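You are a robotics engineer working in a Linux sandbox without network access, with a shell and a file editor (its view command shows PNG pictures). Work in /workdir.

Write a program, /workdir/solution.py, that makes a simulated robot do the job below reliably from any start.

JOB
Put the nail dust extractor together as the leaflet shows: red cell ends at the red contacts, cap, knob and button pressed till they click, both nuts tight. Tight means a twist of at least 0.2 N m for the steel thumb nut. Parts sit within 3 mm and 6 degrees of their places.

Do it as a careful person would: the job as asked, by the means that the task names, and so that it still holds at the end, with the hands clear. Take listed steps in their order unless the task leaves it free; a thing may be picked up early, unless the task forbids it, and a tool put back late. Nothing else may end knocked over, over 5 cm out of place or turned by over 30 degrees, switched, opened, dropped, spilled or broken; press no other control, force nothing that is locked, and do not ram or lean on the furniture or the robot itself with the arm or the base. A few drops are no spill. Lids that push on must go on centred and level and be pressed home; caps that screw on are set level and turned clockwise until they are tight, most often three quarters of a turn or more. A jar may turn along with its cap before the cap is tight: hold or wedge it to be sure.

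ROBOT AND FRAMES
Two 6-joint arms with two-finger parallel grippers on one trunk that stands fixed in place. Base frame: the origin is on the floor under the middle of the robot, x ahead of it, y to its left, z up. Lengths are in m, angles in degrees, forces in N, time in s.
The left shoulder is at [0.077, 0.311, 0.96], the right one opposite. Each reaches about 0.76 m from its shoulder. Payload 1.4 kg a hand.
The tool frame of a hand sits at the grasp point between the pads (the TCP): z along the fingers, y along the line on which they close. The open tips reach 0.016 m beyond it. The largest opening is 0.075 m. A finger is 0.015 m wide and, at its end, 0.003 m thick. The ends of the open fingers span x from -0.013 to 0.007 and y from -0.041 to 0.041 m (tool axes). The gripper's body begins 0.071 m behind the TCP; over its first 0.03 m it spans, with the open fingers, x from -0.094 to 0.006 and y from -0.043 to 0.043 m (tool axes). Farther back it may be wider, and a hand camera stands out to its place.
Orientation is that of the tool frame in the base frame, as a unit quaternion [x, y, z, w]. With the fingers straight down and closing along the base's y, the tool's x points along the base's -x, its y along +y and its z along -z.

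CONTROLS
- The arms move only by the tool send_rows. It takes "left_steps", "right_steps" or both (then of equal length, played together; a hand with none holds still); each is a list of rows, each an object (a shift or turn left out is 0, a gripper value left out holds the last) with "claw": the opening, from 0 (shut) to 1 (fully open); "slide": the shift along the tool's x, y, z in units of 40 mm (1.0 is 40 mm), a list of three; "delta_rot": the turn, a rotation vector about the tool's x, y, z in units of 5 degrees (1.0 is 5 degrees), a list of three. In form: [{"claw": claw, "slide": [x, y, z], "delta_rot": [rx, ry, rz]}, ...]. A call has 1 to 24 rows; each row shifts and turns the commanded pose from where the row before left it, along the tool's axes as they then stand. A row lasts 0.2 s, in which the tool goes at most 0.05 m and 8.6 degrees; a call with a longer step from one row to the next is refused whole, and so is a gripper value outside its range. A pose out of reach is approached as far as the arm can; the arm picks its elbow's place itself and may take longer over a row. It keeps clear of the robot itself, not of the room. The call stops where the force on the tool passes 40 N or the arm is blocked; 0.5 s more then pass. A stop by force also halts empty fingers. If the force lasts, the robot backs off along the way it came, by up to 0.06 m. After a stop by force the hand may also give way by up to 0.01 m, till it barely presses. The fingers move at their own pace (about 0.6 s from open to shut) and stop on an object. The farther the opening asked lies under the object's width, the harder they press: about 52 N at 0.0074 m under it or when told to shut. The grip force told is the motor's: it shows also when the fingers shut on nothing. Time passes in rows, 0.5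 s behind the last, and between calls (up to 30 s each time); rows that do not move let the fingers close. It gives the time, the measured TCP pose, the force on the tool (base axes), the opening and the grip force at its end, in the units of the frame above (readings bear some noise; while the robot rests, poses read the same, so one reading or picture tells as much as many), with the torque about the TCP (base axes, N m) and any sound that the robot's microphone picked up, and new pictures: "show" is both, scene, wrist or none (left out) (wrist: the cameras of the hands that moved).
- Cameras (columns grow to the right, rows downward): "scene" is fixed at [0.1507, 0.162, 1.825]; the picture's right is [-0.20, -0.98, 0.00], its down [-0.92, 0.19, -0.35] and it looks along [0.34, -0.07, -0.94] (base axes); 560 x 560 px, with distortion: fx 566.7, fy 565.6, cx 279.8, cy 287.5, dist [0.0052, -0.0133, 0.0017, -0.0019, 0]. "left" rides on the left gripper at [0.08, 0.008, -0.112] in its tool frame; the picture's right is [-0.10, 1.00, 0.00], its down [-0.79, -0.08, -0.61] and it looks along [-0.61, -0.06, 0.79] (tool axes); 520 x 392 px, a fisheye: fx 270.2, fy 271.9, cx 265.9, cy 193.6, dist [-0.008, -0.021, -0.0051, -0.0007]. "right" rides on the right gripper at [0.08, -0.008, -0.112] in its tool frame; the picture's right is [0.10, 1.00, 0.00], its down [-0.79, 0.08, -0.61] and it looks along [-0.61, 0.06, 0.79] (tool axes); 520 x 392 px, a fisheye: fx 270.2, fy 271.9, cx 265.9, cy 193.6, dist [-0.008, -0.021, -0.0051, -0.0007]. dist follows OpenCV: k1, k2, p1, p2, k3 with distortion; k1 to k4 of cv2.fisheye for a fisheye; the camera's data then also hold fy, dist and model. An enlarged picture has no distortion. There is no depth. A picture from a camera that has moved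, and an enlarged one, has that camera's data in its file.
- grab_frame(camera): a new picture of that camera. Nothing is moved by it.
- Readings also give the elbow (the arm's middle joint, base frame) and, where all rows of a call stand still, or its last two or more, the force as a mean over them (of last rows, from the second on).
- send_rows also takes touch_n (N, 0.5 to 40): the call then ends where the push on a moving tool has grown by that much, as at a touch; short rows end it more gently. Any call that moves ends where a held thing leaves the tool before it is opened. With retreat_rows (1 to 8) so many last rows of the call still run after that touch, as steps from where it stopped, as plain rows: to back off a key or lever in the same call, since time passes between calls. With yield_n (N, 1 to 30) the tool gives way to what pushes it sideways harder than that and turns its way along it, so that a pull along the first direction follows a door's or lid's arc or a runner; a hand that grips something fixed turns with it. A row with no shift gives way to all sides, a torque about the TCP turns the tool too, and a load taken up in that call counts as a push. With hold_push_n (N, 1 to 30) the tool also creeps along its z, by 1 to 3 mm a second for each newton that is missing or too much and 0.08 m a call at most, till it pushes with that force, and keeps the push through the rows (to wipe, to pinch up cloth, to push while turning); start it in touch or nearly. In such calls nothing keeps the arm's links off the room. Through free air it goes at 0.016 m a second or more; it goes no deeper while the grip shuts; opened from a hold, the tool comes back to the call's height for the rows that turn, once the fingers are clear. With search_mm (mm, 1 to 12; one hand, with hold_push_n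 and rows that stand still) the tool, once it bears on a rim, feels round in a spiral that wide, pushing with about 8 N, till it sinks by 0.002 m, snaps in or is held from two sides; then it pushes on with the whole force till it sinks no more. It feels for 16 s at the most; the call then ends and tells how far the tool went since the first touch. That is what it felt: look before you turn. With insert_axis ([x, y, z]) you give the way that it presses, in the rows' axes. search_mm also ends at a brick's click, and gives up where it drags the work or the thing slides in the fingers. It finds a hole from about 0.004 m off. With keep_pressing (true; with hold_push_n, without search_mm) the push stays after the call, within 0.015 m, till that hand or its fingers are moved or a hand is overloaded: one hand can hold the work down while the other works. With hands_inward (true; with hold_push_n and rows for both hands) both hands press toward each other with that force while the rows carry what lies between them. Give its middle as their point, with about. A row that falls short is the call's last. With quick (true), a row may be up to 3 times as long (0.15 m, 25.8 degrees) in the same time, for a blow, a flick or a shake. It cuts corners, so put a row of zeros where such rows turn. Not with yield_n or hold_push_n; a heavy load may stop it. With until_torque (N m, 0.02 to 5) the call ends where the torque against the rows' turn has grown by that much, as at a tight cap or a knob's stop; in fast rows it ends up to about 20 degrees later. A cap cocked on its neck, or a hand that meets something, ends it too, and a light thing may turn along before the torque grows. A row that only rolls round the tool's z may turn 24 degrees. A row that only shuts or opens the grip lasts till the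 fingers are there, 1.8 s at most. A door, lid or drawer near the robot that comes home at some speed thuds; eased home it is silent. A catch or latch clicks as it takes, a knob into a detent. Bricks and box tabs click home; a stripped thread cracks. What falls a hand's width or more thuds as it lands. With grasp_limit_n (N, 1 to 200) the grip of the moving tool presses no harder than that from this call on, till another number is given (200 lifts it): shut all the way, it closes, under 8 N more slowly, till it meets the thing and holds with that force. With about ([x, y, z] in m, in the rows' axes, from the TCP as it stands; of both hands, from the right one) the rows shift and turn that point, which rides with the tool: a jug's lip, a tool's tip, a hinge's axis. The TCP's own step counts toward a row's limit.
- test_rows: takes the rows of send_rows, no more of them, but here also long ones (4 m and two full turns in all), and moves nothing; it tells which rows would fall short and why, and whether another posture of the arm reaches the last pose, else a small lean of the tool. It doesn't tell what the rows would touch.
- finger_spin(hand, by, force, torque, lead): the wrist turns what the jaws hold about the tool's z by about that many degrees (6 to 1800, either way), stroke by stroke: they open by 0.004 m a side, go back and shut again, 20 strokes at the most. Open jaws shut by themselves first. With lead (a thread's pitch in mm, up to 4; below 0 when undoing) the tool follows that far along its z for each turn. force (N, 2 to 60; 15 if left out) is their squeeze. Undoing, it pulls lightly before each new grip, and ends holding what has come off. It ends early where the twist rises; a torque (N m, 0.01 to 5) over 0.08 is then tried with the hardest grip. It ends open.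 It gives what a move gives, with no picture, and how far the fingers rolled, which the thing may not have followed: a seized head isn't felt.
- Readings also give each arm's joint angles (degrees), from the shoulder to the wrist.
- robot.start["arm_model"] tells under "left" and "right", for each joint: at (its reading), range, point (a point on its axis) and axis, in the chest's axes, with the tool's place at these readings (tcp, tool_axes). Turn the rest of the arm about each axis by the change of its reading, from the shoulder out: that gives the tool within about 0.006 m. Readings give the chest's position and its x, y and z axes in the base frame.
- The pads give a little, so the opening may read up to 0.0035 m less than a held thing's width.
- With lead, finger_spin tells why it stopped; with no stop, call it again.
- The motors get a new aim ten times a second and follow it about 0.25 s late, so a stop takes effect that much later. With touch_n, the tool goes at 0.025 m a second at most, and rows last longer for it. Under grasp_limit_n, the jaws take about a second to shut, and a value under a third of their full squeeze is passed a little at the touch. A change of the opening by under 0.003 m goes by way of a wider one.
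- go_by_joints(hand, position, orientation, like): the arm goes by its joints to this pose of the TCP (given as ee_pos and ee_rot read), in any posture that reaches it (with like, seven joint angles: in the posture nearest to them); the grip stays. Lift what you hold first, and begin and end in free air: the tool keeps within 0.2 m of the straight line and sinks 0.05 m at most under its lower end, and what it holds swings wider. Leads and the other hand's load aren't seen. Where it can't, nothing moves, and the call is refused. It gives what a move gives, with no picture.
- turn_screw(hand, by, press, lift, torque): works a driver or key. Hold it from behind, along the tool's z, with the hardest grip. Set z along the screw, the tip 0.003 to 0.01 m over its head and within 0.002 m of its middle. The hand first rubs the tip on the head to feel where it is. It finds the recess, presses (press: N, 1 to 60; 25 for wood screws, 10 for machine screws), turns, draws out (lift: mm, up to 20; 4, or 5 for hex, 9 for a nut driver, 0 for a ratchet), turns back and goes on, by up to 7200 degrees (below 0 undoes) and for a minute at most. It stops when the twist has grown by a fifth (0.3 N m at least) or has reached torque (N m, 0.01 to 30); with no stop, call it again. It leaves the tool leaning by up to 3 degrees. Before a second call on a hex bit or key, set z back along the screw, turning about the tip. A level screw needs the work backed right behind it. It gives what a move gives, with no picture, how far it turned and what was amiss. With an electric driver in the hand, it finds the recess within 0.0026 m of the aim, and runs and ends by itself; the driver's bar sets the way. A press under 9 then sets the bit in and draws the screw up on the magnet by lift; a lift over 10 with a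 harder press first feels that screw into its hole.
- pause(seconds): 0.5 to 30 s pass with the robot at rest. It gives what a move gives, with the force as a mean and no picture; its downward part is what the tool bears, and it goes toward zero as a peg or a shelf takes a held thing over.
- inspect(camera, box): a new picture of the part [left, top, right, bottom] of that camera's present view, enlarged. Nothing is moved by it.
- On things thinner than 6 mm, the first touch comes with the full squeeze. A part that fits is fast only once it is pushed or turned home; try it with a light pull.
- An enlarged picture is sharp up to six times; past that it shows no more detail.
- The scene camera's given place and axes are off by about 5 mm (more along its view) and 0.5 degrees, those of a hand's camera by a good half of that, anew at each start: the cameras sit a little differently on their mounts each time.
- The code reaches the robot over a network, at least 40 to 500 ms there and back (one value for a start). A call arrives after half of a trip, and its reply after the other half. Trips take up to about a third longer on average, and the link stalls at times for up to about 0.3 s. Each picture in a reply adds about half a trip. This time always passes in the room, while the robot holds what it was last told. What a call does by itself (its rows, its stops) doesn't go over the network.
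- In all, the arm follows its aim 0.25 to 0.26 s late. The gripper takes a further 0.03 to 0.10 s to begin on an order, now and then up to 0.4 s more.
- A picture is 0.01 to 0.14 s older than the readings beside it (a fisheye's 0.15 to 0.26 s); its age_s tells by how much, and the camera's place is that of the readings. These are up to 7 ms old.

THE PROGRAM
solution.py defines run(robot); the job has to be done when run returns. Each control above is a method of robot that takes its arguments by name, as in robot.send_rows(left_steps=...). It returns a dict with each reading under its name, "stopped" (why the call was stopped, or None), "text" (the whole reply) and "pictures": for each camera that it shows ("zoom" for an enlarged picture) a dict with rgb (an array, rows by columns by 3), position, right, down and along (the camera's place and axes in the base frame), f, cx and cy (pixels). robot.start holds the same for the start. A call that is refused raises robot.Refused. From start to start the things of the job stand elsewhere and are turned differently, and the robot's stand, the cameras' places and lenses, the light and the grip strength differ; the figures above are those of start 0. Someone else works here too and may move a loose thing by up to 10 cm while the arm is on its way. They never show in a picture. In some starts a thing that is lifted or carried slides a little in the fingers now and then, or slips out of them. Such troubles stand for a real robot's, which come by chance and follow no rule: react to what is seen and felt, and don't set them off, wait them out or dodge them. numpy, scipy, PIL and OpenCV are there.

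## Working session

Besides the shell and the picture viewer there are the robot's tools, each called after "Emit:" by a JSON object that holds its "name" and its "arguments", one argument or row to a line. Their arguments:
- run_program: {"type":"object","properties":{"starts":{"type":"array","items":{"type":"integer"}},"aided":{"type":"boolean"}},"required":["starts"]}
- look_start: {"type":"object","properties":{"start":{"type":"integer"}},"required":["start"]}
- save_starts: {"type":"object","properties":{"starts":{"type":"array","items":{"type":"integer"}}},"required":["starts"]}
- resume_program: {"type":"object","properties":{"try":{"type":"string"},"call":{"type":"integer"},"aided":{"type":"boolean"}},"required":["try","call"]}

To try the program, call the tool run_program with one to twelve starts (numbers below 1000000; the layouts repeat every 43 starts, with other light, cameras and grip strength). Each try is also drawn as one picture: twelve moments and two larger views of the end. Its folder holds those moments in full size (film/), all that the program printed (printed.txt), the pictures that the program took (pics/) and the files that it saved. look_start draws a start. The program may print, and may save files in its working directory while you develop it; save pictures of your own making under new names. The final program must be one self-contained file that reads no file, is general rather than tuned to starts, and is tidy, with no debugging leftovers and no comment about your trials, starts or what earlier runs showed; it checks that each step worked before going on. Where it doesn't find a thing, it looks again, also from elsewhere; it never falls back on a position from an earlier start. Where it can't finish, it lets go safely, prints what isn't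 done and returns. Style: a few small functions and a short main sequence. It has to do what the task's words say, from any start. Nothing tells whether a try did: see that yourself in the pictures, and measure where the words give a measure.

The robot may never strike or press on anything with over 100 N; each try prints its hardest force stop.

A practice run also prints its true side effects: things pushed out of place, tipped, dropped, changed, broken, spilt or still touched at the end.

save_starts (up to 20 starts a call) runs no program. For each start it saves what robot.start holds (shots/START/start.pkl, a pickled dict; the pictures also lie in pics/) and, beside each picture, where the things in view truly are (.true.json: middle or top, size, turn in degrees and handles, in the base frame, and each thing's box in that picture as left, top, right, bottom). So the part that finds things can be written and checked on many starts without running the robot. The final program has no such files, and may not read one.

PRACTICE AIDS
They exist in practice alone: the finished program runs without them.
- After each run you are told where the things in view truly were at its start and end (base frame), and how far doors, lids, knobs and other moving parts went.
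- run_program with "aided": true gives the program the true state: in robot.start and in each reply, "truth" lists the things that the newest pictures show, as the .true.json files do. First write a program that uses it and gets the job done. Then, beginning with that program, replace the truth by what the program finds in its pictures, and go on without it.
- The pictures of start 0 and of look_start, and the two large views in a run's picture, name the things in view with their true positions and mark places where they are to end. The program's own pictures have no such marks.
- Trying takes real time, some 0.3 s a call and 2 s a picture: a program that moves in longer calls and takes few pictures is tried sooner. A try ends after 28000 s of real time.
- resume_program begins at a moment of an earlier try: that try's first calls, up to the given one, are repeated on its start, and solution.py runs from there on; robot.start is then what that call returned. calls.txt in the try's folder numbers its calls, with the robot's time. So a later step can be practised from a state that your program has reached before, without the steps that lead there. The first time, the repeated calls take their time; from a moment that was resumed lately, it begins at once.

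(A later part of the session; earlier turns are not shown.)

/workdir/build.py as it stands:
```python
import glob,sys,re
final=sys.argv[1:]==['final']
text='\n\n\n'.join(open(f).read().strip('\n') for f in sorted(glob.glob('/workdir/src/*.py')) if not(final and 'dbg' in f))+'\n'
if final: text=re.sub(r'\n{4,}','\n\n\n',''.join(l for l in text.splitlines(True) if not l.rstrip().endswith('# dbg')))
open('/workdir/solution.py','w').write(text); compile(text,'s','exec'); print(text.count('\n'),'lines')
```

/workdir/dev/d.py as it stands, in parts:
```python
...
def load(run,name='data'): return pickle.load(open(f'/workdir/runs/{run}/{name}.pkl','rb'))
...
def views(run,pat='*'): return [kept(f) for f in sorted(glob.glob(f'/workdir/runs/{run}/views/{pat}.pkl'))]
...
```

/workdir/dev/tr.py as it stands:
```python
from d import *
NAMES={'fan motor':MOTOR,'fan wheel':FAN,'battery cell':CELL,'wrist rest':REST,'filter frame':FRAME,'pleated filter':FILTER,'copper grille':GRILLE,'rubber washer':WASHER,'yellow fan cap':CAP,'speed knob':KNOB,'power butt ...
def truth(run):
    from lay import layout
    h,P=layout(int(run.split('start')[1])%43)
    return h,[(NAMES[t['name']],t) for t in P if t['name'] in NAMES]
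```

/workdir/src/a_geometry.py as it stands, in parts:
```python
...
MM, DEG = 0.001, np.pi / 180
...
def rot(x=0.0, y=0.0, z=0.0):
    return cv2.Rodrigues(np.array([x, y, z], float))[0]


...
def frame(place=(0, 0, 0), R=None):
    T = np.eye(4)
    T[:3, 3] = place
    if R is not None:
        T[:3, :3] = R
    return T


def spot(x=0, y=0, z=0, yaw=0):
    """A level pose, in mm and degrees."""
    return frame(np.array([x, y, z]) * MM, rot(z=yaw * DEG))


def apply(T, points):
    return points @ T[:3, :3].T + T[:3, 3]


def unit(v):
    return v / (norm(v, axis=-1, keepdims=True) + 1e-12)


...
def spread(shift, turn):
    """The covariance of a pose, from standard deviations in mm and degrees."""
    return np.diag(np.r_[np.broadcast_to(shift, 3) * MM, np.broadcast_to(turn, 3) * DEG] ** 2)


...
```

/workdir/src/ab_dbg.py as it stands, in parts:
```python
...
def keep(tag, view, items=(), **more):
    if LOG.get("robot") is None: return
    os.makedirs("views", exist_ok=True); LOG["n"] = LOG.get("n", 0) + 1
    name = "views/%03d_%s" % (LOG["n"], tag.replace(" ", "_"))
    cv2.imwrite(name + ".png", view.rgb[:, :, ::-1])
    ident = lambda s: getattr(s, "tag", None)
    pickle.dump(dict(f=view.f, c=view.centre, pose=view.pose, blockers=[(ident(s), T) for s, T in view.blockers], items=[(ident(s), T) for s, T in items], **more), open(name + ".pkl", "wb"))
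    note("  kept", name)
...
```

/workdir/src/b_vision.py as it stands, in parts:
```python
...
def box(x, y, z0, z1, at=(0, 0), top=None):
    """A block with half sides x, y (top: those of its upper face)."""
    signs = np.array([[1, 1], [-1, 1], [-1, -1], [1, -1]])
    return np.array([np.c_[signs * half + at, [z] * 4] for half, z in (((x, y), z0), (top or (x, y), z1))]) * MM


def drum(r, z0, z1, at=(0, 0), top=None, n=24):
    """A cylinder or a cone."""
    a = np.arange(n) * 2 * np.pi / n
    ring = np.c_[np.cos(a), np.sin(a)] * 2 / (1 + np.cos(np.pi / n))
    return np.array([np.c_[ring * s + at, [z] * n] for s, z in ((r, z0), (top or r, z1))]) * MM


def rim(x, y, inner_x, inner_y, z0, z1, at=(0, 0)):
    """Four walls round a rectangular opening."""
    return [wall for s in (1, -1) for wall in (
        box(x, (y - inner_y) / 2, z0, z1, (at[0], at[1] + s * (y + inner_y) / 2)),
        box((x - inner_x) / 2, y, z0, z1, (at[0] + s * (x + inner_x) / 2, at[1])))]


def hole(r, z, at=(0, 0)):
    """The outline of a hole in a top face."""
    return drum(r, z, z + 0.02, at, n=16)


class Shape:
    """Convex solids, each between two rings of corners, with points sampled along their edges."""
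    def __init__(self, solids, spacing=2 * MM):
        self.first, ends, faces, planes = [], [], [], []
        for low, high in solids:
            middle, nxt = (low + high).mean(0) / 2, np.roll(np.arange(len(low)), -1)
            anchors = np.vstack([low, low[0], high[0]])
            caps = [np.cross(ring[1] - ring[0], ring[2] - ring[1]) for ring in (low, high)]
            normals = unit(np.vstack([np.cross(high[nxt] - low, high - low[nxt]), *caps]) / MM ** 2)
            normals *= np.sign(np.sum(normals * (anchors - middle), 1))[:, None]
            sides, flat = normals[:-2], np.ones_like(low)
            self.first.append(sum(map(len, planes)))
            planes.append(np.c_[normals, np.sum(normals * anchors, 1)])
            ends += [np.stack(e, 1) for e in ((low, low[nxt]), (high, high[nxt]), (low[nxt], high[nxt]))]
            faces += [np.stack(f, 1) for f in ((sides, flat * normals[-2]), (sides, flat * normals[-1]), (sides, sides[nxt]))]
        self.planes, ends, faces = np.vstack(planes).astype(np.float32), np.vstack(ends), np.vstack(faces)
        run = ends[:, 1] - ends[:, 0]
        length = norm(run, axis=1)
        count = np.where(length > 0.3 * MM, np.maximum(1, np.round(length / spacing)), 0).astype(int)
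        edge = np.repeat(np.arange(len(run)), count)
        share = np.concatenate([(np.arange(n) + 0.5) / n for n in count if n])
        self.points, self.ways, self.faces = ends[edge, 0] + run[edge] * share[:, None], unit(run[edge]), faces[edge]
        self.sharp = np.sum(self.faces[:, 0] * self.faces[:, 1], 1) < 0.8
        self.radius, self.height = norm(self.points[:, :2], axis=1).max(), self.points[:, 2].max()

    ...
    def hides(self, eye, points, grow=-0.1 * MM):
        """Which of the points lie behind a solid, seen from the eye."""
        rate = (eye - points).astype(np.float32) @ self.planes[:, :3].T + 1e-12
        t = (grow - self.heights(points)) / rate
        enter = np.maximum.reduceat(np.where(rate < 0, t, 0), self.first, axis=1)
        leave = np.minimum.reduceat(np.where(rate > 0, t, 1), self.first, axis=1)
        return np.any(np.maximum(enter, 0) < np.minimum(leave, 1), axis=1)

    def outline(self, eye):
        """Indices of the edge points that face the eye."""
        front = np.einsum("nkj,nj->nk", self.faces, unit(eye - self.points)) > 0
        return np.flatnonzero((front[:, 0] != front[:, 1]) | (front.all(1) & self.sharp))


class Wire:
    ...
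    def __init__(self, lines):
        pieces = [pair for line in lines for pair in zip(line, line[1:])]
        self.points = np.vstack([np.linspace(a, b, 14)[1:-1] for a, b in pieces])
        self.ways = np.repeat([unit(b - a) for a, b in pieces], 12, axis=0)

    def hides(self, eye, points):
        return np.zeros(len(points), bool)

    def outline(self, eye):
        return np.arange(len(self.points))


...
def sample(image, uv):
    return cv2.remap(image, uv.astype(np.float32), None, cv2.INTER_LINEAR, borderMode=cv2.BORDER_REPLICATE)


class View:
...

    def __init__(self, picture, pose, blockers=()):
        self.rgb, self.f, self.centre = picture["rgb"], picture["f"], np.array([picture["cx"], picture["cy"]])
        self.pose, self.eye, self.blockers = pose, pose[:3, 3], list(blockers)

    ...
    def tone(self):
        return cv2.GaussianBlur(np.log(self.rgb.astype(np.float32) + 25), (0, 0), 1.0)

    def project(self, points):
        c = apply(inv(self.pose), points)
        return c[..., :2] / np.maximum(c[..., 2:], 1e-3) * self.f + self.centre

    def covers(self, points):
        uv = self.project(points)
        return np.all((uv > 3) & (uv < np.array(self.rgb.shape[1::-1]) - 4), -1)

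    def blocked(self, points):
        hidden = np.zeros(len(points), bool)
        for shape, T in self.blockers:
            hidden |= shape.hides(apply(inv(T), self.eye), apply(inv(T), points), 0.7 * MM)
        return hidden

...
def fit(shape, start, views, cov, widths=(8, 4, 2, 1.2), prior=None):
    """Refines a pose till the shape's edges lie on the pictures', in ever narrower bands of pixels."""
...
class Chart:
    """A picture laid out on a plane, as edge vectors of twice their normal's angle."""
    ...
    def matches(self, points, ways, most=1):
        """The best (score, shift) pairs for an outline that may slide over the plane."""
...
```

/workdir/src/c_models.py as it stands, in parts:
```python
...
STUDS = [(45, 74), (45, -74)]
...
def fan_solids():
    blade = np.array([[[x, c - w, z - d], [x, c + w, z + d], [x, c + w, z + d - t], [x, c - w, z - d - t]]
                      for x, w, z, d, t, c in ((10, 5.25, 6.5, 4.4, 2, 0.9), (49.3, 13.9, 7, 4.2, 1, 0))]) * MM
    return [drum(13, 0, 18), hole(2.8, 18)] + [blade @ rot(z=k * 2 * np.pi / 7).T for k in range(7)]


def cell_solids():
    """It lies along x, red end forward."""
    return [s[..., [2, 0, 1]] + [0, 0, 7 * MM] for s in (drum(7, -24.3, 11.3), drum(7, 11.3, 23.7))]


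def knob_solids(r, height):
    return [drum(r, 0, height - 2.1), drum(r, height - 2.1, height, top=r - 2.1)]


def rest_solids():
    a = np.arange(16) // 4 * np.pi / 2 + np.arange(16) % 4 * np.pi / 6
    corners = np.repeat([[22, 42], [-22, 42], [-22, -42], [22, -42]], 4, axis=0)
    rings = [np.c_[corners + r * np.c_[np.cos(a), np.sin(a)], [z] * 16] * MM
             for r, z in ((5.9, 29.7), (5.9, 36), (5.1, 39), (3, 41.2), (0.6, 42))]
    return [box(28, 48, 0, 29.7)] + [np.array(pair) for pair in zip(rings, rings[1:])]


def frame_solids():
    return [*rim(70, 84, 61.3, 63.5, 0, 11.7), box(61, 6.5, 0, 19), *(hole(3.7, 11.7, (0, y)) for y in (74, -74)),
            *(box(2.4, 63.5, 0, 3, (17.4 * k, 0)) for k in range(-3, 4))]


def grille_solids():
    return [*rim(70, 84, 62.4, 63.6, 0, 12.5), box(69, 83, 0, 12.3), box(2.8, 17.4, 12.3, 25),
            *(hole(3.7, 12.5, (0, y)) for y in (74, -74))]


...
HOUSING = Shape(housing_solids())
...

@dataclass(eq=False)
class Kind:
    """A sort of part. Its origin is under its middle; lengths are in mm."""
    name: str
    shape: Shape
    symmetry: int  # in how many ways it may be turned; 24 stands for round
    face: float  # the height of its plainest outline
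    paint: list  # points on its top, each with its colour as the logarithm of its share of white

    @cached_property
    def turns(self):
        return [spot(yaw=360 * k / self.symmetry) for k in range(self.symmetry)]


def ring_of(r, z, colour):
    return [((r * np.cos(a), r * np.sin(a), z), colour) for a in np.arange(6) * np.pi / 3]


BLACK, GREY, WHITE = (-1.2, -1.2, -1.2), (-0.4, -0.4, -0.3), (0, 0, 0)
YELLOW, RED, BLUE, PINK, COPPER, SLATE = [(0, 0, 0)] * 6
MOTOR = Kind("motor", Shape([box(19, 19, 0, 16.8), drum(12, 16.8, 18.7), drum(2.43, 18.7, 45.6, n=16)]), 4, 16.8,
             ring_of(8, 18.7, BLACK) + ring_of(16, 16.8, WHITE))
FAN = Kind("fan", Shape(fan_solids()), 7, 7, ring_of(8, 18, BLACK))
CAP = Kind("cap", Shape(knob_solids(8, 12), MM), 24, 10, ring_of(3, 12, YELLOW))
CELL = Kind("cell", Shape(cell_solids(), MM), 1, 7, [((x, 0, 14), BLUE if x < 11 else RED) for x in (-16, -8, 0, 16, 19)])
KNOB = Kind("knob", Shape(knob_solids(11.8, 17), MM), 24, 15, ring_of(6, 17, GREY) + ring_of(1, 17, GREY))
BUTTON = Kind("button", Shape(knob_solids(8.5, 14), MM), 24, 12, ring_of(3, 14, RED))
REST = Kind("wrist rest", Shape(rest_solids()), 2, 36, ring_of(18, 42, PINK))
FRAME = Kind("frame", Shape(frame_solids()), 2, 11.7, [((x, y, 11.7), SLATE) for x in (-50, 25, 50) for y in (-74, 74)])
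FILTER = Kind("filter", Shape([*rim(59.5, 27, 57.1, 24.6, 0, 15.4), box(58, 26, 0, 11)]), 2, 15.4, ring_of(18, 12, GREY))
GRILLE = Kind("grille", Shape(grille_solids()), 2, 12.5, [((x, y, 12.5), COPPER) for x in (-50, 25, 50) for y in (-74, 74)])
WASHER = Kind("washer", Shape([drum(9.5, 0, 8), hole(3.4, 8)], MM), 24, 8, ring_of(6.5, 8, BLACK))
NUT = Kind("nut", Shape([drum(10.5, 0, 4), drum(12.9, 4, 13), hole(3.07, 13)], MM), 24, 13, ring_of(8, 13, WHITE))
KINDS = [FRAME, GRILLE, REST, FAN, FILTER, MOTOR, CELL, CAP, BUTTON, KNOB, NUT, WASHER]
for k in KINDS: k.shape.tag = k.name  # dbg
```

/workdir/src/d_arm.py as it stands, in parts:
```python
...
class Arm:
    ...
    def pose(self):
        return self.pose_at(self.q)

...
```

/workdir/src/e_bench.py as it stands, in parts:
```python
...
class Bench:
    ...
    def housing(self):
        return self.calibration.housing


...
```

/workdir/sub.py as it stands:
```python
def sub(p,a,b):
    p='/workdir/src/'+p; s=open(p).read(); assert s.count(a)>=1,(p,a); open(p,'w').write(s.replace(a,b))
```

```bash
cd /workdir; python - <<'E'
from sub import sub
import re
s=open('src/c_models.py').read()
s=s[:s.index('@dataclass(eq=False)')]+'''@dataclass(eq=False)
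class Kind:
    """A sort of part. Its origin is under its middle; lengths are in mm."""
    name: str
    shape: Shape
    symmetry: int  # in how many ways it may be turned
    face: float  # the height of its plainest outline
    paint: list  # points on its top, each with its colour

    @cached_property
    def turns(self):
        return [spot(yaw=360 * k / self.symmetry) for k in range(self.symmetry)]

    @cached_property
    def plan(self):
        """Its plainest outline from straight above, as points and the ways that the edges run."""
        eye, shape = np.array([0, 0, 5.0]), self.shape
        i = shape.outline(eye)
        i = i[~shape.hides(eye, shape.points[i]) & (np.abs(shape.points[i, 2] / MM - self.face) < 7.1)]
        i = i[norm(shape.ways[i, :2], axis=1) > 0.5]
        return shape.points[i] * [1, 1, 0], unit(shape.ways[i] * [1, 1, 0])


def ring_of(r, z, colour):
    return [((r * np.cos(a), r * np.sin(a), z), colour) for a in np.arange(6) * np.pi / 3]


def ends_of(z, colour):
    return [((x, y, z), colour) for x in (-50, 25, 50) for y in (-74, 74)]


# Colours are the logarithms of their shares of white, and how much their brightness varies.
BLACK, SLATE, GREY = (-1.35, -1.35, -1.35, 0.3), (-0.7, -0.68, -0.6, 0.35), (-0.55, -0.5, -0.48, 0.3)
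WHITE, STEEL, YELLOW = (-0.1, -0.1, -0.1, 0.25), (0, 0, 0, 0.6), (0.15, 0.05, -1.05, 0.3)
RED, BLUE = (-0.05, -1.4, -1.45, 0.3), (-1.25, -0.6, -0.05, 0.3)
PINK, COPPER = (0, -0.35, -0.2, 0.3), (0.08, -0.17, -0.3, 0.35)
ROUND = 24

MOTOR = Kind("motor", Shape([box(19, 19, 0, 16.8), drum(12, 16.8, 18.7), drum(2.43, 18.7, 45.6, n=16)]), 4, 16.8,
             ring_of(8, 18.7, (-1, -1, -1, 0.4)) + ring_of(16, 16.8, WHITE))
FAN = Kind("fan", Shape(fan_solids()), 7, 7, ring_of(8, 18, BLACK))
CAP = Kind("cap", Shape(knob_solids(8, 12), MM), ROUND, 10, ring_of(3, 12, YELLOW))
CELL = Kind("cell", Shape(cell_solids(), MM), 1, 7, [((x, 0, 13), BLUE if x < 0 else RED) for x in (-18, -15, -12, 16, 18, 20)])
KNOB = Kind("knob", Shape(knob_solids(11.8, 17), MM), ROUND, 15, ring_of(6, 17, GREY) + ring_of(1, 17, GREY))
BUTTON = Kind("button", Shape(knob_solids(8.5, 14), MM), ROUND, 12, ring_of(3, 14, RED))
REST = Kind("wrist rest", Shape(rest_solids()), 2, 36, ring_of(18, 42, PINK))
FRAME = Kind("frame", Shape(frame_solids()), 2, 11.7, ends_of(11.7, SLATE))
FILTER = Kind("filter", Shape([*rim(59.5, 27, 57.1, 24.6, 0, 15.4), box(58, 26, 0, 11)]), 2, 15.4, ring_of(18, 12, GREY))
GRILLE = Kind("grille", Shape(grille_solids()), 2, 12.5, ends_of(12.5, COPPER))
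WASHER = Kind("washer", Shape([drum(9.5, 0, 8), hole(3.4, 8)], MM), ROUND, 8, ring_of(6.5, 8, BLACK))
NUT = Kind("nut", Shape([drum(10.5, 0, 4), drum(12.9, 4, 13), hole(3.07, 13)], MM), ROUND, 13, ring_of(8, 13, STEEL))
KINDS = [FRAME, GRILLE, REST, FAN, FILTER, MOTOR, CELL, CAP, BUTTON, KNOB, NUT, WASHER]
for k in KINDS: k.shape.tag = k.name  # dbg
'''
open('src/c_models.py','w').write(s)
open('src/cb_find.py','w').write('''# ---------------------------------------------------------------- finding parts

@dataclass(eq=False)
class Part:
    kind: Kind
    pose: np.ndarray
    score: float = 0.0

    @property
    def place(self):
        return self.pose[:3, 3]


def paint_error(kind, T, view):
    """By how many usual deviations the colours in the picture differ from the part's."""
    points, colours = apply(T, np.array([p for p, _ in kind.paint]) * MM), np.array([c for _, c in kind.paint])
    shown = view.covers(points) & ~view.blocked(points)
    error = sample(view.tone, view.project(points)[None])[0] - view.white - colours[:, :3]
    tint = norm(error - error.mean(1, keepdims=True), axis=1) / (0.1 + 0.25 * np.ptp(colours[:, :3], axis=1))
    return np.minimum(np.hypot(tint, error.mean(1) / colours[:, 3]), 5)[shown].mean() if shown.any() else 2.0


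def appraise(kind, seen, view):
    """Scores a fit by its edges, its colours and how much of it shows."""
    points = apply(seen.pose, kind.shape.points[::len(kind.shape.points) // 60 + 1])
    shown = np.mean(view.covers(points) & ~view.blocked(points))
    return seen.support - 0.12 * max(paint_error(kind, seen.pose, view) - 1.2, 0) - 0.6 * max(0.8 - shown, 0)


def candidates(kind, view, centre, reach, most=3):
    """Where within reach of a place on the table a part of this kind may lie, the likeliest first."""
    size, (points, ways), found = kind.shape.radius, kind.plan, []
    chart = Chart(view, frame(centre + [0, 0, kind.face * MM]), reach + size, max(0.8 * MM, size / 40))
    steps = 1 if kind.symmetry == ROUND else int(2 * np.pi * size / chart.cell / kind.symmetry / 2.5) + 1
    for yaw in np.arange(steps) * 2 * np.pi / kind.symmetry / steps:
        R = rot(z=yaw)
        for score, shift in chart.matches(apply(chart.plane, points @ R.T), ways @ R.T, 3 * most if size < 0.03 else 1):
            T = frame(centre + shift, R)
            found.append((score - 0.1 * max(paint_error(kind, T, view) - 1.2, 0), T))
    parts = []
    for _, T in sorted(found, key=lambda pair: -pair[0]):
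        if len(parts) < most and all(norm(T[:3, 3] - other.place) > 0.6 * size for other in parts):
            pixel = norm(T[:3, 3] - view.eye) / view.f
            seen = fit(kind.shape, T, [view], spread([5, 5, 4], [4, 4, 6]), (3 * MM / pixel, 1.6 * MM / pixel, 1.4))
            parts.append(Part(kind, seen.pose, appraise(kind, seen, view)))
    return sorted(parts, key=lambda part: -part.score)
''')
sub('b_vision.py','''    def __init__(self, picture, pose, blockers=()):''','''    def __init__(self, picture, pose, blockers=(), white=5.25):''')
sub('b_vision.py','''self.pose, self.eye, self.blockers = pose, pose[:3, 3], list(blockers)''','''self.pose, self.eye, self.blockers, self.white = pose, pose[:3, 3], list(blockers), white''')
E
python build.py; cd dev; cat > f1.py <<'E'
from tr import *
res={}
for s in map(int,sys.argv[1:]):
    run='010_start%d'%s; V=views(run,'*survey'); t0=time.process_time()
    for half in (V[:len(V)//2+len(V)%2*0],V[len(V)//2:]):
        w=np.median([np.percentile(v['view'].tone.reshape(-1,3),90,axis=0) for v in half],0)
        for v in half: v['view'].white=w
    out=[]
    for i,v in enumerate(V):
        for k in KINDS:
            for p in candidates(k,v['view'],np.r_[v['centre'][:2],.744],.2): out.append((i,k.name,p.pose,p.score,paint_error(k,p.pose,v['view'])))
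    pickle.dump((out,V[-1]['housing']),open('/tmp/c%d.pkl'%s,'wb')); print(s,time.process_time()-t0)
E
export OMP_NUM_THREADS=1; python f1.py 0 2 4 5 & python f1.py 10 12 16 17; wait
cat > f2.py <<'E'
from tr import *
for s in (0,2,4,5,10,12,16,17):
    out,H=pickle.load(open('/tmp/c%d.pkl'%s,'rb')); h,P=truth('start%d'%s); shift=H[:2,3]-h['centre'][:2]; line=''
    for k in KINDS:
        c=sorted([o for o in out if o[1]==k.name],key=lambda o:-o[3]); keep=[]
        for o in c:
            if all(norm(o[2][:2,3]-x[2][:2,3])>.02 for x in keep): keep.append(o)
        def tag(o):
            d,n=min((norm(o[2][:2,3]-shift-t['centre'][:2]),kk.name) for kk,t in P)
            return '*' if n==k.name and d<.015 else ('H' if norm(o[2][:2,3]-H[:2,3])<.13 else n[:2] if d<.03 else '?')
        line+='%s '%k.name[:4]+','.join('%d%s'%(o[3]*100,tag(o)) for o in keep[:2+(k in(FILTER,CELL,NUT,WASHER))])+' '
    print(s,line)
E
python f2.py
```

```text
915 lines
10 45.438033794
12 65.80658229
16 53.55119757700001
17 48.19565054200001
0 59.532075329
2 58.684009952000004
4 51.707094994
5 47.00840831400001
0 fram 60*,30fi gril 55*,54fr wris 60*,56fi fan 68*,18H filt 72*,66*,56? moto 66*,45fi cell 69*,62*,47fr cap 61*,60bu butt 72*,52ce knob 67*,46mo nut 72*,70?,56fa wash 76*,68*,49mo 
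2 fram 62?,35ce gril 65ce,55? wris 63?,59? fan 63?,14? filt 71?,70?,55? moto 57?,38? cell 68?,43?,42? cap 71?,58? butt 78?,57? knob 67?,54? nut 76?,74?,63? wash 71?,69?,62? 
4 fram 66*,34gr gril 65*,54fr wris 69*,55fi fan 72*,17fr filt 68*,68*,60fr moto 57*,39fi cell 69*,62*,43fr cap 69*,65bu butt 70*,60ce knob 71*,56mo nut 78*,62mo,60fa wash 70*,67*,50? 
5 fram 60*,32gr gril 69*,47H wris 58*,52? fan 64*,16H filt 70*,65*,54bu moto 68*,36? cell 64*,63*,47fr cap 75*,52bu butt 73*,52ce knob 66*,46mo nut 75?,70*,65mo wash 75*,46wa,37H 
10 fram 64*,36gr gril 69*,55fr wris 58*,57fi fan 60fa,17fr filt 74*,72*,50? moto 73*,41? cell 67*,64*,46fr cap 77*,41ce butt 68*,58ce knob 71*,64wa nut 76*,75?,68fa wash 75*,71wa,34? 
12 fram 62*,40gr gril 70*,53fr wris 67*,56fi fan 65*,28H filt 73*,70fi,52fr moto 66mo,45fi cell 70*,63*,40? cap 72*,58bu butt 73*,55ce knob 65*,47wa nut 75?,70*,62fa wash 75*,72*,39H 
16 fram 58*,32gr gril 70*,49fr wris 63fi,60* fan 68*,16? filt 71*,70*,51? moto 60*,40fi cell 67*,63*,42? cap 70*,31ce butt 60*,53H knob 68*,58mo nut 77*,77?,65mo wash 73*,68*,44mo 
17 fram 58*,36gr gril 69*,49fr wris 61*,60fi fan 56*,16fr filt 73*,60*,53? moto 66*,37? cell 60*,57*,54bu cap 68*,53bu butt 69*,50ce knob 67*,47nu nut 66*,60mo,60fa wash 72*,72*,49? 
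```

```bash
cd /workdir/dev; python - <<'E'
from tr import *
import collections
D=collections.defaultdict(list)
for s in (0,4,5,10,12,16,17):
    out,H=pickle.load(open('/tmp/c%d.pkl'%s,'rb')); h,P=truth('start%d'%s); shift=H[:2,3]-h['centre'][:2]
    V=views('010_start%d'%s,'*survey')
    for half in (V[:len(V)//2],V[len(V)//2:]):
        w=np.median([np.percentile(v['view'].tone.reshape(-1,3),90,axis=0) for v in half],0)
        for v in half: v['view'].white=w
    for i,n,T,sc,pe in out:
        k=[k for k in KINDS if k.name==n][0]
        if sc>.45 and min([norm(T[:2,3]-shift-t['centre'][:2]) for kk,t in P if kk is k] or [1])<.008:
            view=V[i]['view']; pts=apply(T,np.array([p for p,_ in k.paint])*MM); ok=view.covers(pts)&~view.blocked(pts)
            c=sample(view.tone,view.project(pts)[None])[0]-view.white
            for (p,col),x,o in zip(k.paint,c,ok):
                if o: D[n,col].append(x)
for (n,col),x in D.items():
    x=np.array(x); b=x.mean(1); ch=x-b[:,None]; m=np.median(ch,0); u=unit(m); al=(ch-m)@u; ac=norm(ch-m-al[:,None]*u,axis=1)
    print('%-10s'%n,len(x),np.median(x,0),'b',np.percentile(b,[3,50,97]),'sat %.2f'%norm(m),np.percentile(al,[3,97]),'hue',np.percentile(ac,[50,97]))
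import cProfile,pstats
v=V[1]; pr=cProfile.Profile(); pr.enable()
for k in KINDS: candidates(k,v['view'],np.r_[v['centre'][:2],.744],.2)
pr.disable(); st=pstats.Stats(pr); 
for f,x in sorted(st.stats.items(),key=lambda a:-a[1][3])[:14]: print(f[2][:30],x[0],'%.2f'%x[3],end='; ')
E
```

```text
cell       48 [-1.11 -0.56  0.01] b [-1.2  -0.55 -0.23] sat 0.78 [-0.31  0.27] hue [0.03 0.12]
cell       54 [ 0.   -1.19 -1.28] b [-1.25 -0.8  -0.41] sat 1.01 [-0.42  0.3 ] hue [0.04 0.1 ]
button     60 [-0.1  -1.17 -1.22] b [-1.09 -0.85 -0.49] sat 0.85 [-0.39  0.42] hue [0.05 0.09]
knob       118 [-0.54 -0.5  -0.43] b [-0.6  -0.49 -0.32] sat 0.08 [-0.01  0.04] hue [0.   0.02]
nut        121 [0.18 0.22 0.26] b [-0.04  0.23  0.41] sat 0.06 [-0.08  0.08] hue [0.01 0.02]
washer     151 [-1.36 -1.35 -1.36] b [-1.59 -1.34 -1.04] sat 0.01 [-0.09  0.09] hue [0.02 0.07]
frame      30 [-0.57 -0.54 -0.46] b [-0.58 -0.52 -0.42] sat 0.07 [-0.03  0.01] hue [0.   0.01]
fan        18 [-0.75 -0.73 -0.67] b [-0.79 -0.72 -0.43] sat 0.06 [-0.01  0.01] hue [0.   0.01]
motor      24 [-0.91 -0.9  -0.89] b [-1.76 -0.89 -0.43] sat 0.04 [-0.07  0.06] hue [0.04 0.06]
motor      24 [-0.02  0.01  0.05] b [-1.17  0.01  0.45] sat 0.06 [-0.13  0.07] hue [0.01 0.03]
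cap        63 [ 0.13 -0.01 -1.34] b [-0.62 -0.43 -0.13] sat 1.11 [-0.61  0.41] hue [0.02 0.04]
wrist rest 51 [ 0.11 -0.22 -0.05] b [-0.36 -0.06  0.08] sat 0.23 [-0.01  0.06] hue [0.01 0.04]
grille     59 [ 0.08 -0.16 -0.25] b [-0.68 -0.11  0.16] sat 0.27 [-0.1   0.12] hue [0.02 0.05]
filter     63 [-0.6  -0.57 -0.54] b [-1.13 -0.58 -0.15] sat 0.02 [-0.08  0.04] hue [0.03 0.09]
candidates 12 6.81; matches 326 5.07; <matchTemplate> 326 4.80; __init__ 12 0.72; fit 36 0.49; paint_error 1218 0.44; project 2820 0.36; covers 1374 0.30; <genexpr> 216 0.29; compare 108 0.29; <method 'reduce' of 'numpy.ufu 16562 0.29; apply 8980 0.26; blocked 1362 0.19; hides 1482 0.18; 
```

```bash
cd /workdir; python - <<'E'
from sub import sub
s=open('src/c_models.py').read()
s=s[:s.index('@dataclass(eq=False)')]+'''SURROUNDINGS = Shape([np.array([[[x, 170, z], [420, 170, z], [420, -290, z], [x, -290, z]] for x, z in ((185, 0), (365, 280))]) * MM,
                      box(400, 20, 0, 400, (0, -660))], 40 * MM)  # the leaflet and the wall, from the housing


@dataclass(eq=False)
class Kind:
    """A sort of part. Its origin is under its middle; lengths are in mm."""
    name: str
    shape: Shape
    symmetry: int  # in how many ways it may be turned
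    face: float  # the height of its plainest outline
    paint: list  # points on its top, each with its colour
    grips: list  # the hand's yaw, its shift ahead, and the width between the fingers
    band: tuple  # between which heights the fingers hold it

    @cached_property
    def turns(self):
        return [spot(yaw=360 * k / self.symmetry) for k in range(self.symmetry)]

    @cached_property
    def plan(self):
        """Its plainest outline from straight above, as points and the ways that the edges run."""
        eye, shape = np.array([0, 0, 5.0]), self.shape
        i = shape.outline(eye)
        i = i[~shape.hides(eye, shape.points[i]) & (np.abs(shape.points[i, 2] / MM - self.face) < 7.1)]
        i = i[norm(shape.ways[i, :2], axis=1) > 0.5]
        return shape.points[i] * [1, 1, 0], unit(shape.ways[i] * [1, 1, 0])


def ring_of(r, z, colour):
    return [((r * np.cos(a), r * np.sin(a), z), colour) for a in np.arange(6) * np.pi / 3]


def ends_of(z, colour):
    return [((x, y, z), colour) for x in (-50, 25, 50) for y in (-74, 74)]


# A colour is the logarithm of its share of white in each channel, and how much its brightness varies.
BLACK, DARK, GREY = (-1.35, -1.35, -1.35, 0.25), (-0.85, -0.83, -0.8, 0.45), (-0.55, -0.51, -0.45, 0.22)
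WHITE, STEEL, PLEATS = (0, 0, 0.03, 0.3), (0.05, 0.08, 0.12, 0.4), (-0.6, -0.57, -0.54, 0.35)
RED, BLUE, YELLOW = (-0.05, -1.2, -1.25, 0.3), (-1.15, -0.6, -0.03, 0.3), (0.13, 0, -1.35, 0.3)
PINK, COPPER = (0.05, -0.28, -0.11, 0.25), (0, -0.24, -0.33, 0.3)
ROUND = 24

MOTOR = Kind("motor", Shape([box(19, 19, 0, 16.8), drum(12, 16.8, 18.7), drum(2.43, 18.7, 45.6, n=16)]), 4, 16.8,
             ring_of(8, 18.7, DARK) + ring_of(16, 16.8, WHITE), [(0, 0, 38)], (8, 16.8))
FAN = Kind("fan", Shape(fan_solids()), 7, 7, ring_of(8, 18, DARK), [(yaw, 0, 26) for yaw in (0, 17, 34)], (11.3, 18))
CAP = Kind("cap", Shape(knob_solids(8, 12), MM), ROUND, 10, ring_of(3, 12, YELLOW), [(0, 0, 16)], (1.5, 10))
CELL = Kind("cell", Shape(cell_solids(), MM), 1, 7, [((x, 0, 13), BLUE if x < 0 else RED) for x in (-18, -15, -12, 16, 18, 20)],
            [(0, 0, 14), (180, 0, 14)], (2, 10))
KNOB = Kind("knob", Shape(knob_solids(11.8, 17), MM), ROUND, 15, ring_of(6, 17, GREY) + ring_of(1, 17, GREY),
            [(0, 0, 23.6)], (3, 15))
BUTTON = Kind("button", Shape(knob_solids(8.5, 14), MM), ROUND, 12, ring_of(3, 14, RED), [(0, 0, 17)], (2, 12))
REST = Kind("wrist rest", Shape(rest_solids()), 2, 36, ring_of(18, 42, PINK), [(90, 0, 56)], (17, 36))
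FRAME = Kind("frame", Shape(frame_solids()), 2, 11.7, ends_of(11.7, GREY), [(0, 0, 13)], (6, 19))
FILTER = Kind("filter", Shape([*rim(59.5, 27, 57.1, 24.6, 0, 15.4), box(58, 26, 0, 11)]), 2, 15.4, ring_of(18, 12, PLEATS),
              [(0, shift, 54) for shift in (-20, 20, -35)], (8.5, 15.4))
GRILLE = Kind("grille", Shape(grille_solids()), 2, 12.5, ends_of(12.5, COPPER), [(90, 0, 5.6), (0, 0, 34.8)], (14, 25))
WASHER = Kind("washer", Shape([drum(9.5, 0, 8), hole(3.4, 8)], MM), ROUND, 8, ring_of(6.5, 8, BLACK), [(0, 0, 19)], (0.7, 8))
NUT = Kind("nut", Shape([drum(10.5, 0, 4), drum(12.9, 4, 13), hole(3.07, 13)], MM), ROUND, 13, ring_of(8, 13, STEEL),
           [(0, 0, 25.5)], (2.5, 13))
KINDS = [FRAME, GRILLE, FILTER, REST, FAN, MOTOR, CELL, CAP, BUTTON, WASHER, KNOB, NUT]
for k in KINDS: k.shape.tag = k.name  # dbg


@dataclass(eq=False)
class Step:
    """A part's place in the housing."""
    kind: Kind
    seat: np.ndarray
    entry: float  # how many mm above its seat it meets what guides it
    push: float = 4  # in N
    drop: float = 0  # how many mm above its seat the fingers have to leave it


STEPS = [Step(MOTOR, spot(45, 0, 6), 6), Step(FAN, spot(45, 0, 24.7), 26.9), Step(CAP, spot(45, 0, 42.7), 8.9, 20),
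         Step(CELL, spot(-89.5, 0, 30, 90), 9, 10), Step(CELL, spot(-66.5, 0, 30, -90), 9, 10),
         Step(KNOB, spot(-78, -69, 25.3), 9.7, 20), Step(BUTTON, spot(-78, 69, 25.3), 9.7, 20),
         Step(REST, spot(-78, 0, 25.3), 4.7), Step(FRAME, spot(45, 0, 57.8), 46.2),
         *(Step(FILTER, spot(45, y, 60.8), 8.7, drop=9.5) for y in (35, -35)), Step(GRILLE, spot(45, 0, 69.5), 34.5),
         *(Step(WASHER, spot(*stud, 82), 22) for stud in STUDS), *(Step(NUT, spot(*stud, 90), 14) for stud in STUDS)]
'''
open('src/c_models.py','w').write(s)
open('src/cb_find.py','w').write('''# ---------------------------------------------------------------- finding parts

@dataclass(eq=False)
class Part:
    kind: Kind
    pose: np.ndarray
    score: float = 0.0

    @property
    def place(self):
        return self.pose[:3, 3]

    def overlaps(self, shape, T):
        """Whether its middle lies within the outline of another thing."""
        x, y, _ = apply(inv(T), self.place)
        hull = cv2.convexHull((shape.points[:, :2] / MM).astype(np.float32))
        return cv2.pointPolygonTest(hull, (x / MM, y / MM), True) > -5


def paint_penalty(kind, T, view):
    """Grows with how far the colours in the picture differ from the part's."""
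    points, colours = apply(T, np.array([p for p, _ in kind.paint]) * MM), np.array([c for _, c in kind.paint])
    shown = view.covers(points) & ~view.blocked(points)
    tint = colours[:, :3] - colours[:, :3].mean(1, keepdims=True)
    error = sample(view.tone, view.project(points)[None])[0] - view.white - colours[:, :3]
    light, paler = error.mean(1, keepdims=True), np.sum(error * unit(tint), 1, keepdims=True)
    deviations = np.c_[light / colours[:, 3:], paler / (0.06 + 0.25 * norm(tint, axis=1, keepdims=True)),
                       (error - light - paler * unit(tint)) / 0.07]
    return 0.12 * max(np.minimum(norm(deviations, axis=1), 5)[shown].mean() - 1.4, 0) if shown.any() else 0.1


def guesses(kind, view, centre, reach):
    """Rough (score, pose, view) triples for a part of this kind within reach of a place on the table."""
    size, (points, ways), found = kind.shape.radius, kind.plan, []
    chart = Chart(view, frame(centre + [0, 0, kind.face * MM]), reach + size, max(reach / 170, size / 25, 0.7 * MM))
    steps = 1 if kind.symmetry == ROUND else int(2 * np.pi * size / chart.cell / kind.symmetry / 3) + 1
    for yaw in np.arange(steps) * 2 * np.pi / kind.symmetry / steps:
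        R = rot(z=yaw)
        for score, shift in chart.matches(apply(chart.plane, points @ R.T), ways @ R.T, 10 // steps + 2):
            found.append((score - paint_penalty(kind, frame(centre + shift, R), view), frame(centre + shift, R), view))
    return found


def examine(kind, T, view):
    """Fits a part from a rough pose, and scores it by its edges, its colours and how much of it shows."""
    pixels = view.f / norm(T[:3, 3] - view.eye) * MM
    seen = fit(kind.shape, T, [view], spread([5, 5, 4], [5, 5, 6]), (3 * pixels, 1.5 * pixels, max(0.7 * pixels, 1.4), 1.4))
    points = apply(seen.pose, kind.shape.points[::len(kind.shape.points) // 60 + 1])
    shown = np.mean(view.covers(points) & ~view.blocked(points))
    return Part(kind, seen.pose, seen.support - paint_penalty(kind, seen.pose, view) - 0.6 * max(0.7 - shown, 0))


def best_parts(kind, found, taken, count, tries=4):
    """The likeliest parts among rough guesses, apart from each other and from the (shape, pose) pairs taken."""
    tried, parts, chosen = [], [], []
    for _, T, view in sorted(found, key=lambda guess: -guess[0]):
        fresh = all(other is not view or norm(T[:3, 3] - place) > 0.5 * kind.shape.radius for place, other in tried)
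        if len(tried) < tries and fresh and not any(Part(kind, T).overlaps(*thing) for thing in taken):
            tried.append((T[:3, 3], view))
            parts.append(examine(kind, T, view))
    for part in sorted(parts, key=lambda p: -p.score):
        if len(chosen) < count and part.score > 0.42 and not any(part.overlaps(kind.shape, p.pose) for p in chosen):
            chosen.append(part)
    return chosen
''')
sub('b_vision.py','''        self.radius, self.height =''','''        self.hull = cv2.convexHull((self.points[:, :2] / MM).astype(np.float32))
        self.radius, self.height =''')
sub('cb_find.py','''        hull = cv2.convexHull((shape.points[:, :2] / MM).astype(np.float32))
        return cv2.pointPolygonTest(hull,''','''        return cv2.pointPolygonTest(shape.hull,''')
E
python build.py; cd dev; cat > f1.py <<'E'
from tr import *
for s in map(int,sys.argv[1:]):
    run='010_start%d'%s; V=views(run,'*survey'); t0=time.process_time(); H=V[-1]['housing']
    for half in (V[:len(V)//2],V[len(V)//2:]):
        w=np.median([np.percentile(v['view'].tone.reshape(-1,3),90,axis=0) for v in half],0)
        for v in half: v['view'].white=w
    h,P=truth(run); shift=H[:2,3]-h['centre'][:2]; taken=[(HOUSING,H),(SURROUNDINGS,frame(H[:3,3]))][:1]; line=''
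    for k in KINDS:
        n=sum(st.kind is k for st in STEPS)
        ps=best_parts(k,[g for v in V for g in guesses(k,v['view'],np.r_[v['centre'][:2],.744],.19)],taken,n+1,5+4*n)
        taken+=[(k.shape,p.pose) for p in ps[:n]]
        def tag(p):
            d,nn=min((norm(p.place[:2]-shift-t['centre'][:2]),kk.name) for kk,t in P)
            return '' if nn==k.name and d<.015 else (nn[:2] if d<.03 else '?')
        line+='%s '%k.name[:4]+','.join('%d%s'%(p.score*100,tag(p)) for p in ps)+' '
    print(s,'%.0fs'%(time.process_time()-t0),line)
E
export OMP_NUM_THREADS=1; python f1.py 0 4 5 & python f1.py 10 12 16 17; wait
```

```text
961 lines
0 19s fram 60 gril 70 filt 71,69,47wa wris 60 fan 68 moto 65,44? cell 65,62 cap 67 butt 71 wash 76,66 knob 67,45? nut 72,72? 
4 16s fram 66 gril 65 filt 69,69,49? wris 69,42? fan 72 moto 63 cell 66,62 cap 72 butt 71 wash 70,68,48? knob 72 nut 78 
5 19s fram 61 gril 51 filt 70,60,46? wris 59,42? fan 63 moto 67 cell 64,62 cap 68 butt 73 wash 75 knob 66 nut 75?,70 
10 20s fram 66 gril 68 filt 75,71,45? wris 59 fan 63 moto 73 cell 64,63 cap 77 butt 60 wash 71,68wa knob 71 nut 78,76? 
12 18s fram 59 gril 70 filt 74,69fi,48? wris 67 fan 66 moto 65mo cell 70,66 cap 73 butt 73 wash 75,69 knob 65 nut 76?,75 
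16 19s fram 58 gril 70 filt 71,70,46? wris 59 fan 68 moto 63 cell 67,63 cap 71 butt 54 wash 72,65 knob 69 nut 78,77? 
17 19s fram 58 gril 69 filt 72,61,53? wris 61 fan 67 moto 66 cell 60,58 cap 68 butt 68 wash 72,68,44? knob 66,43? nut 73 
```

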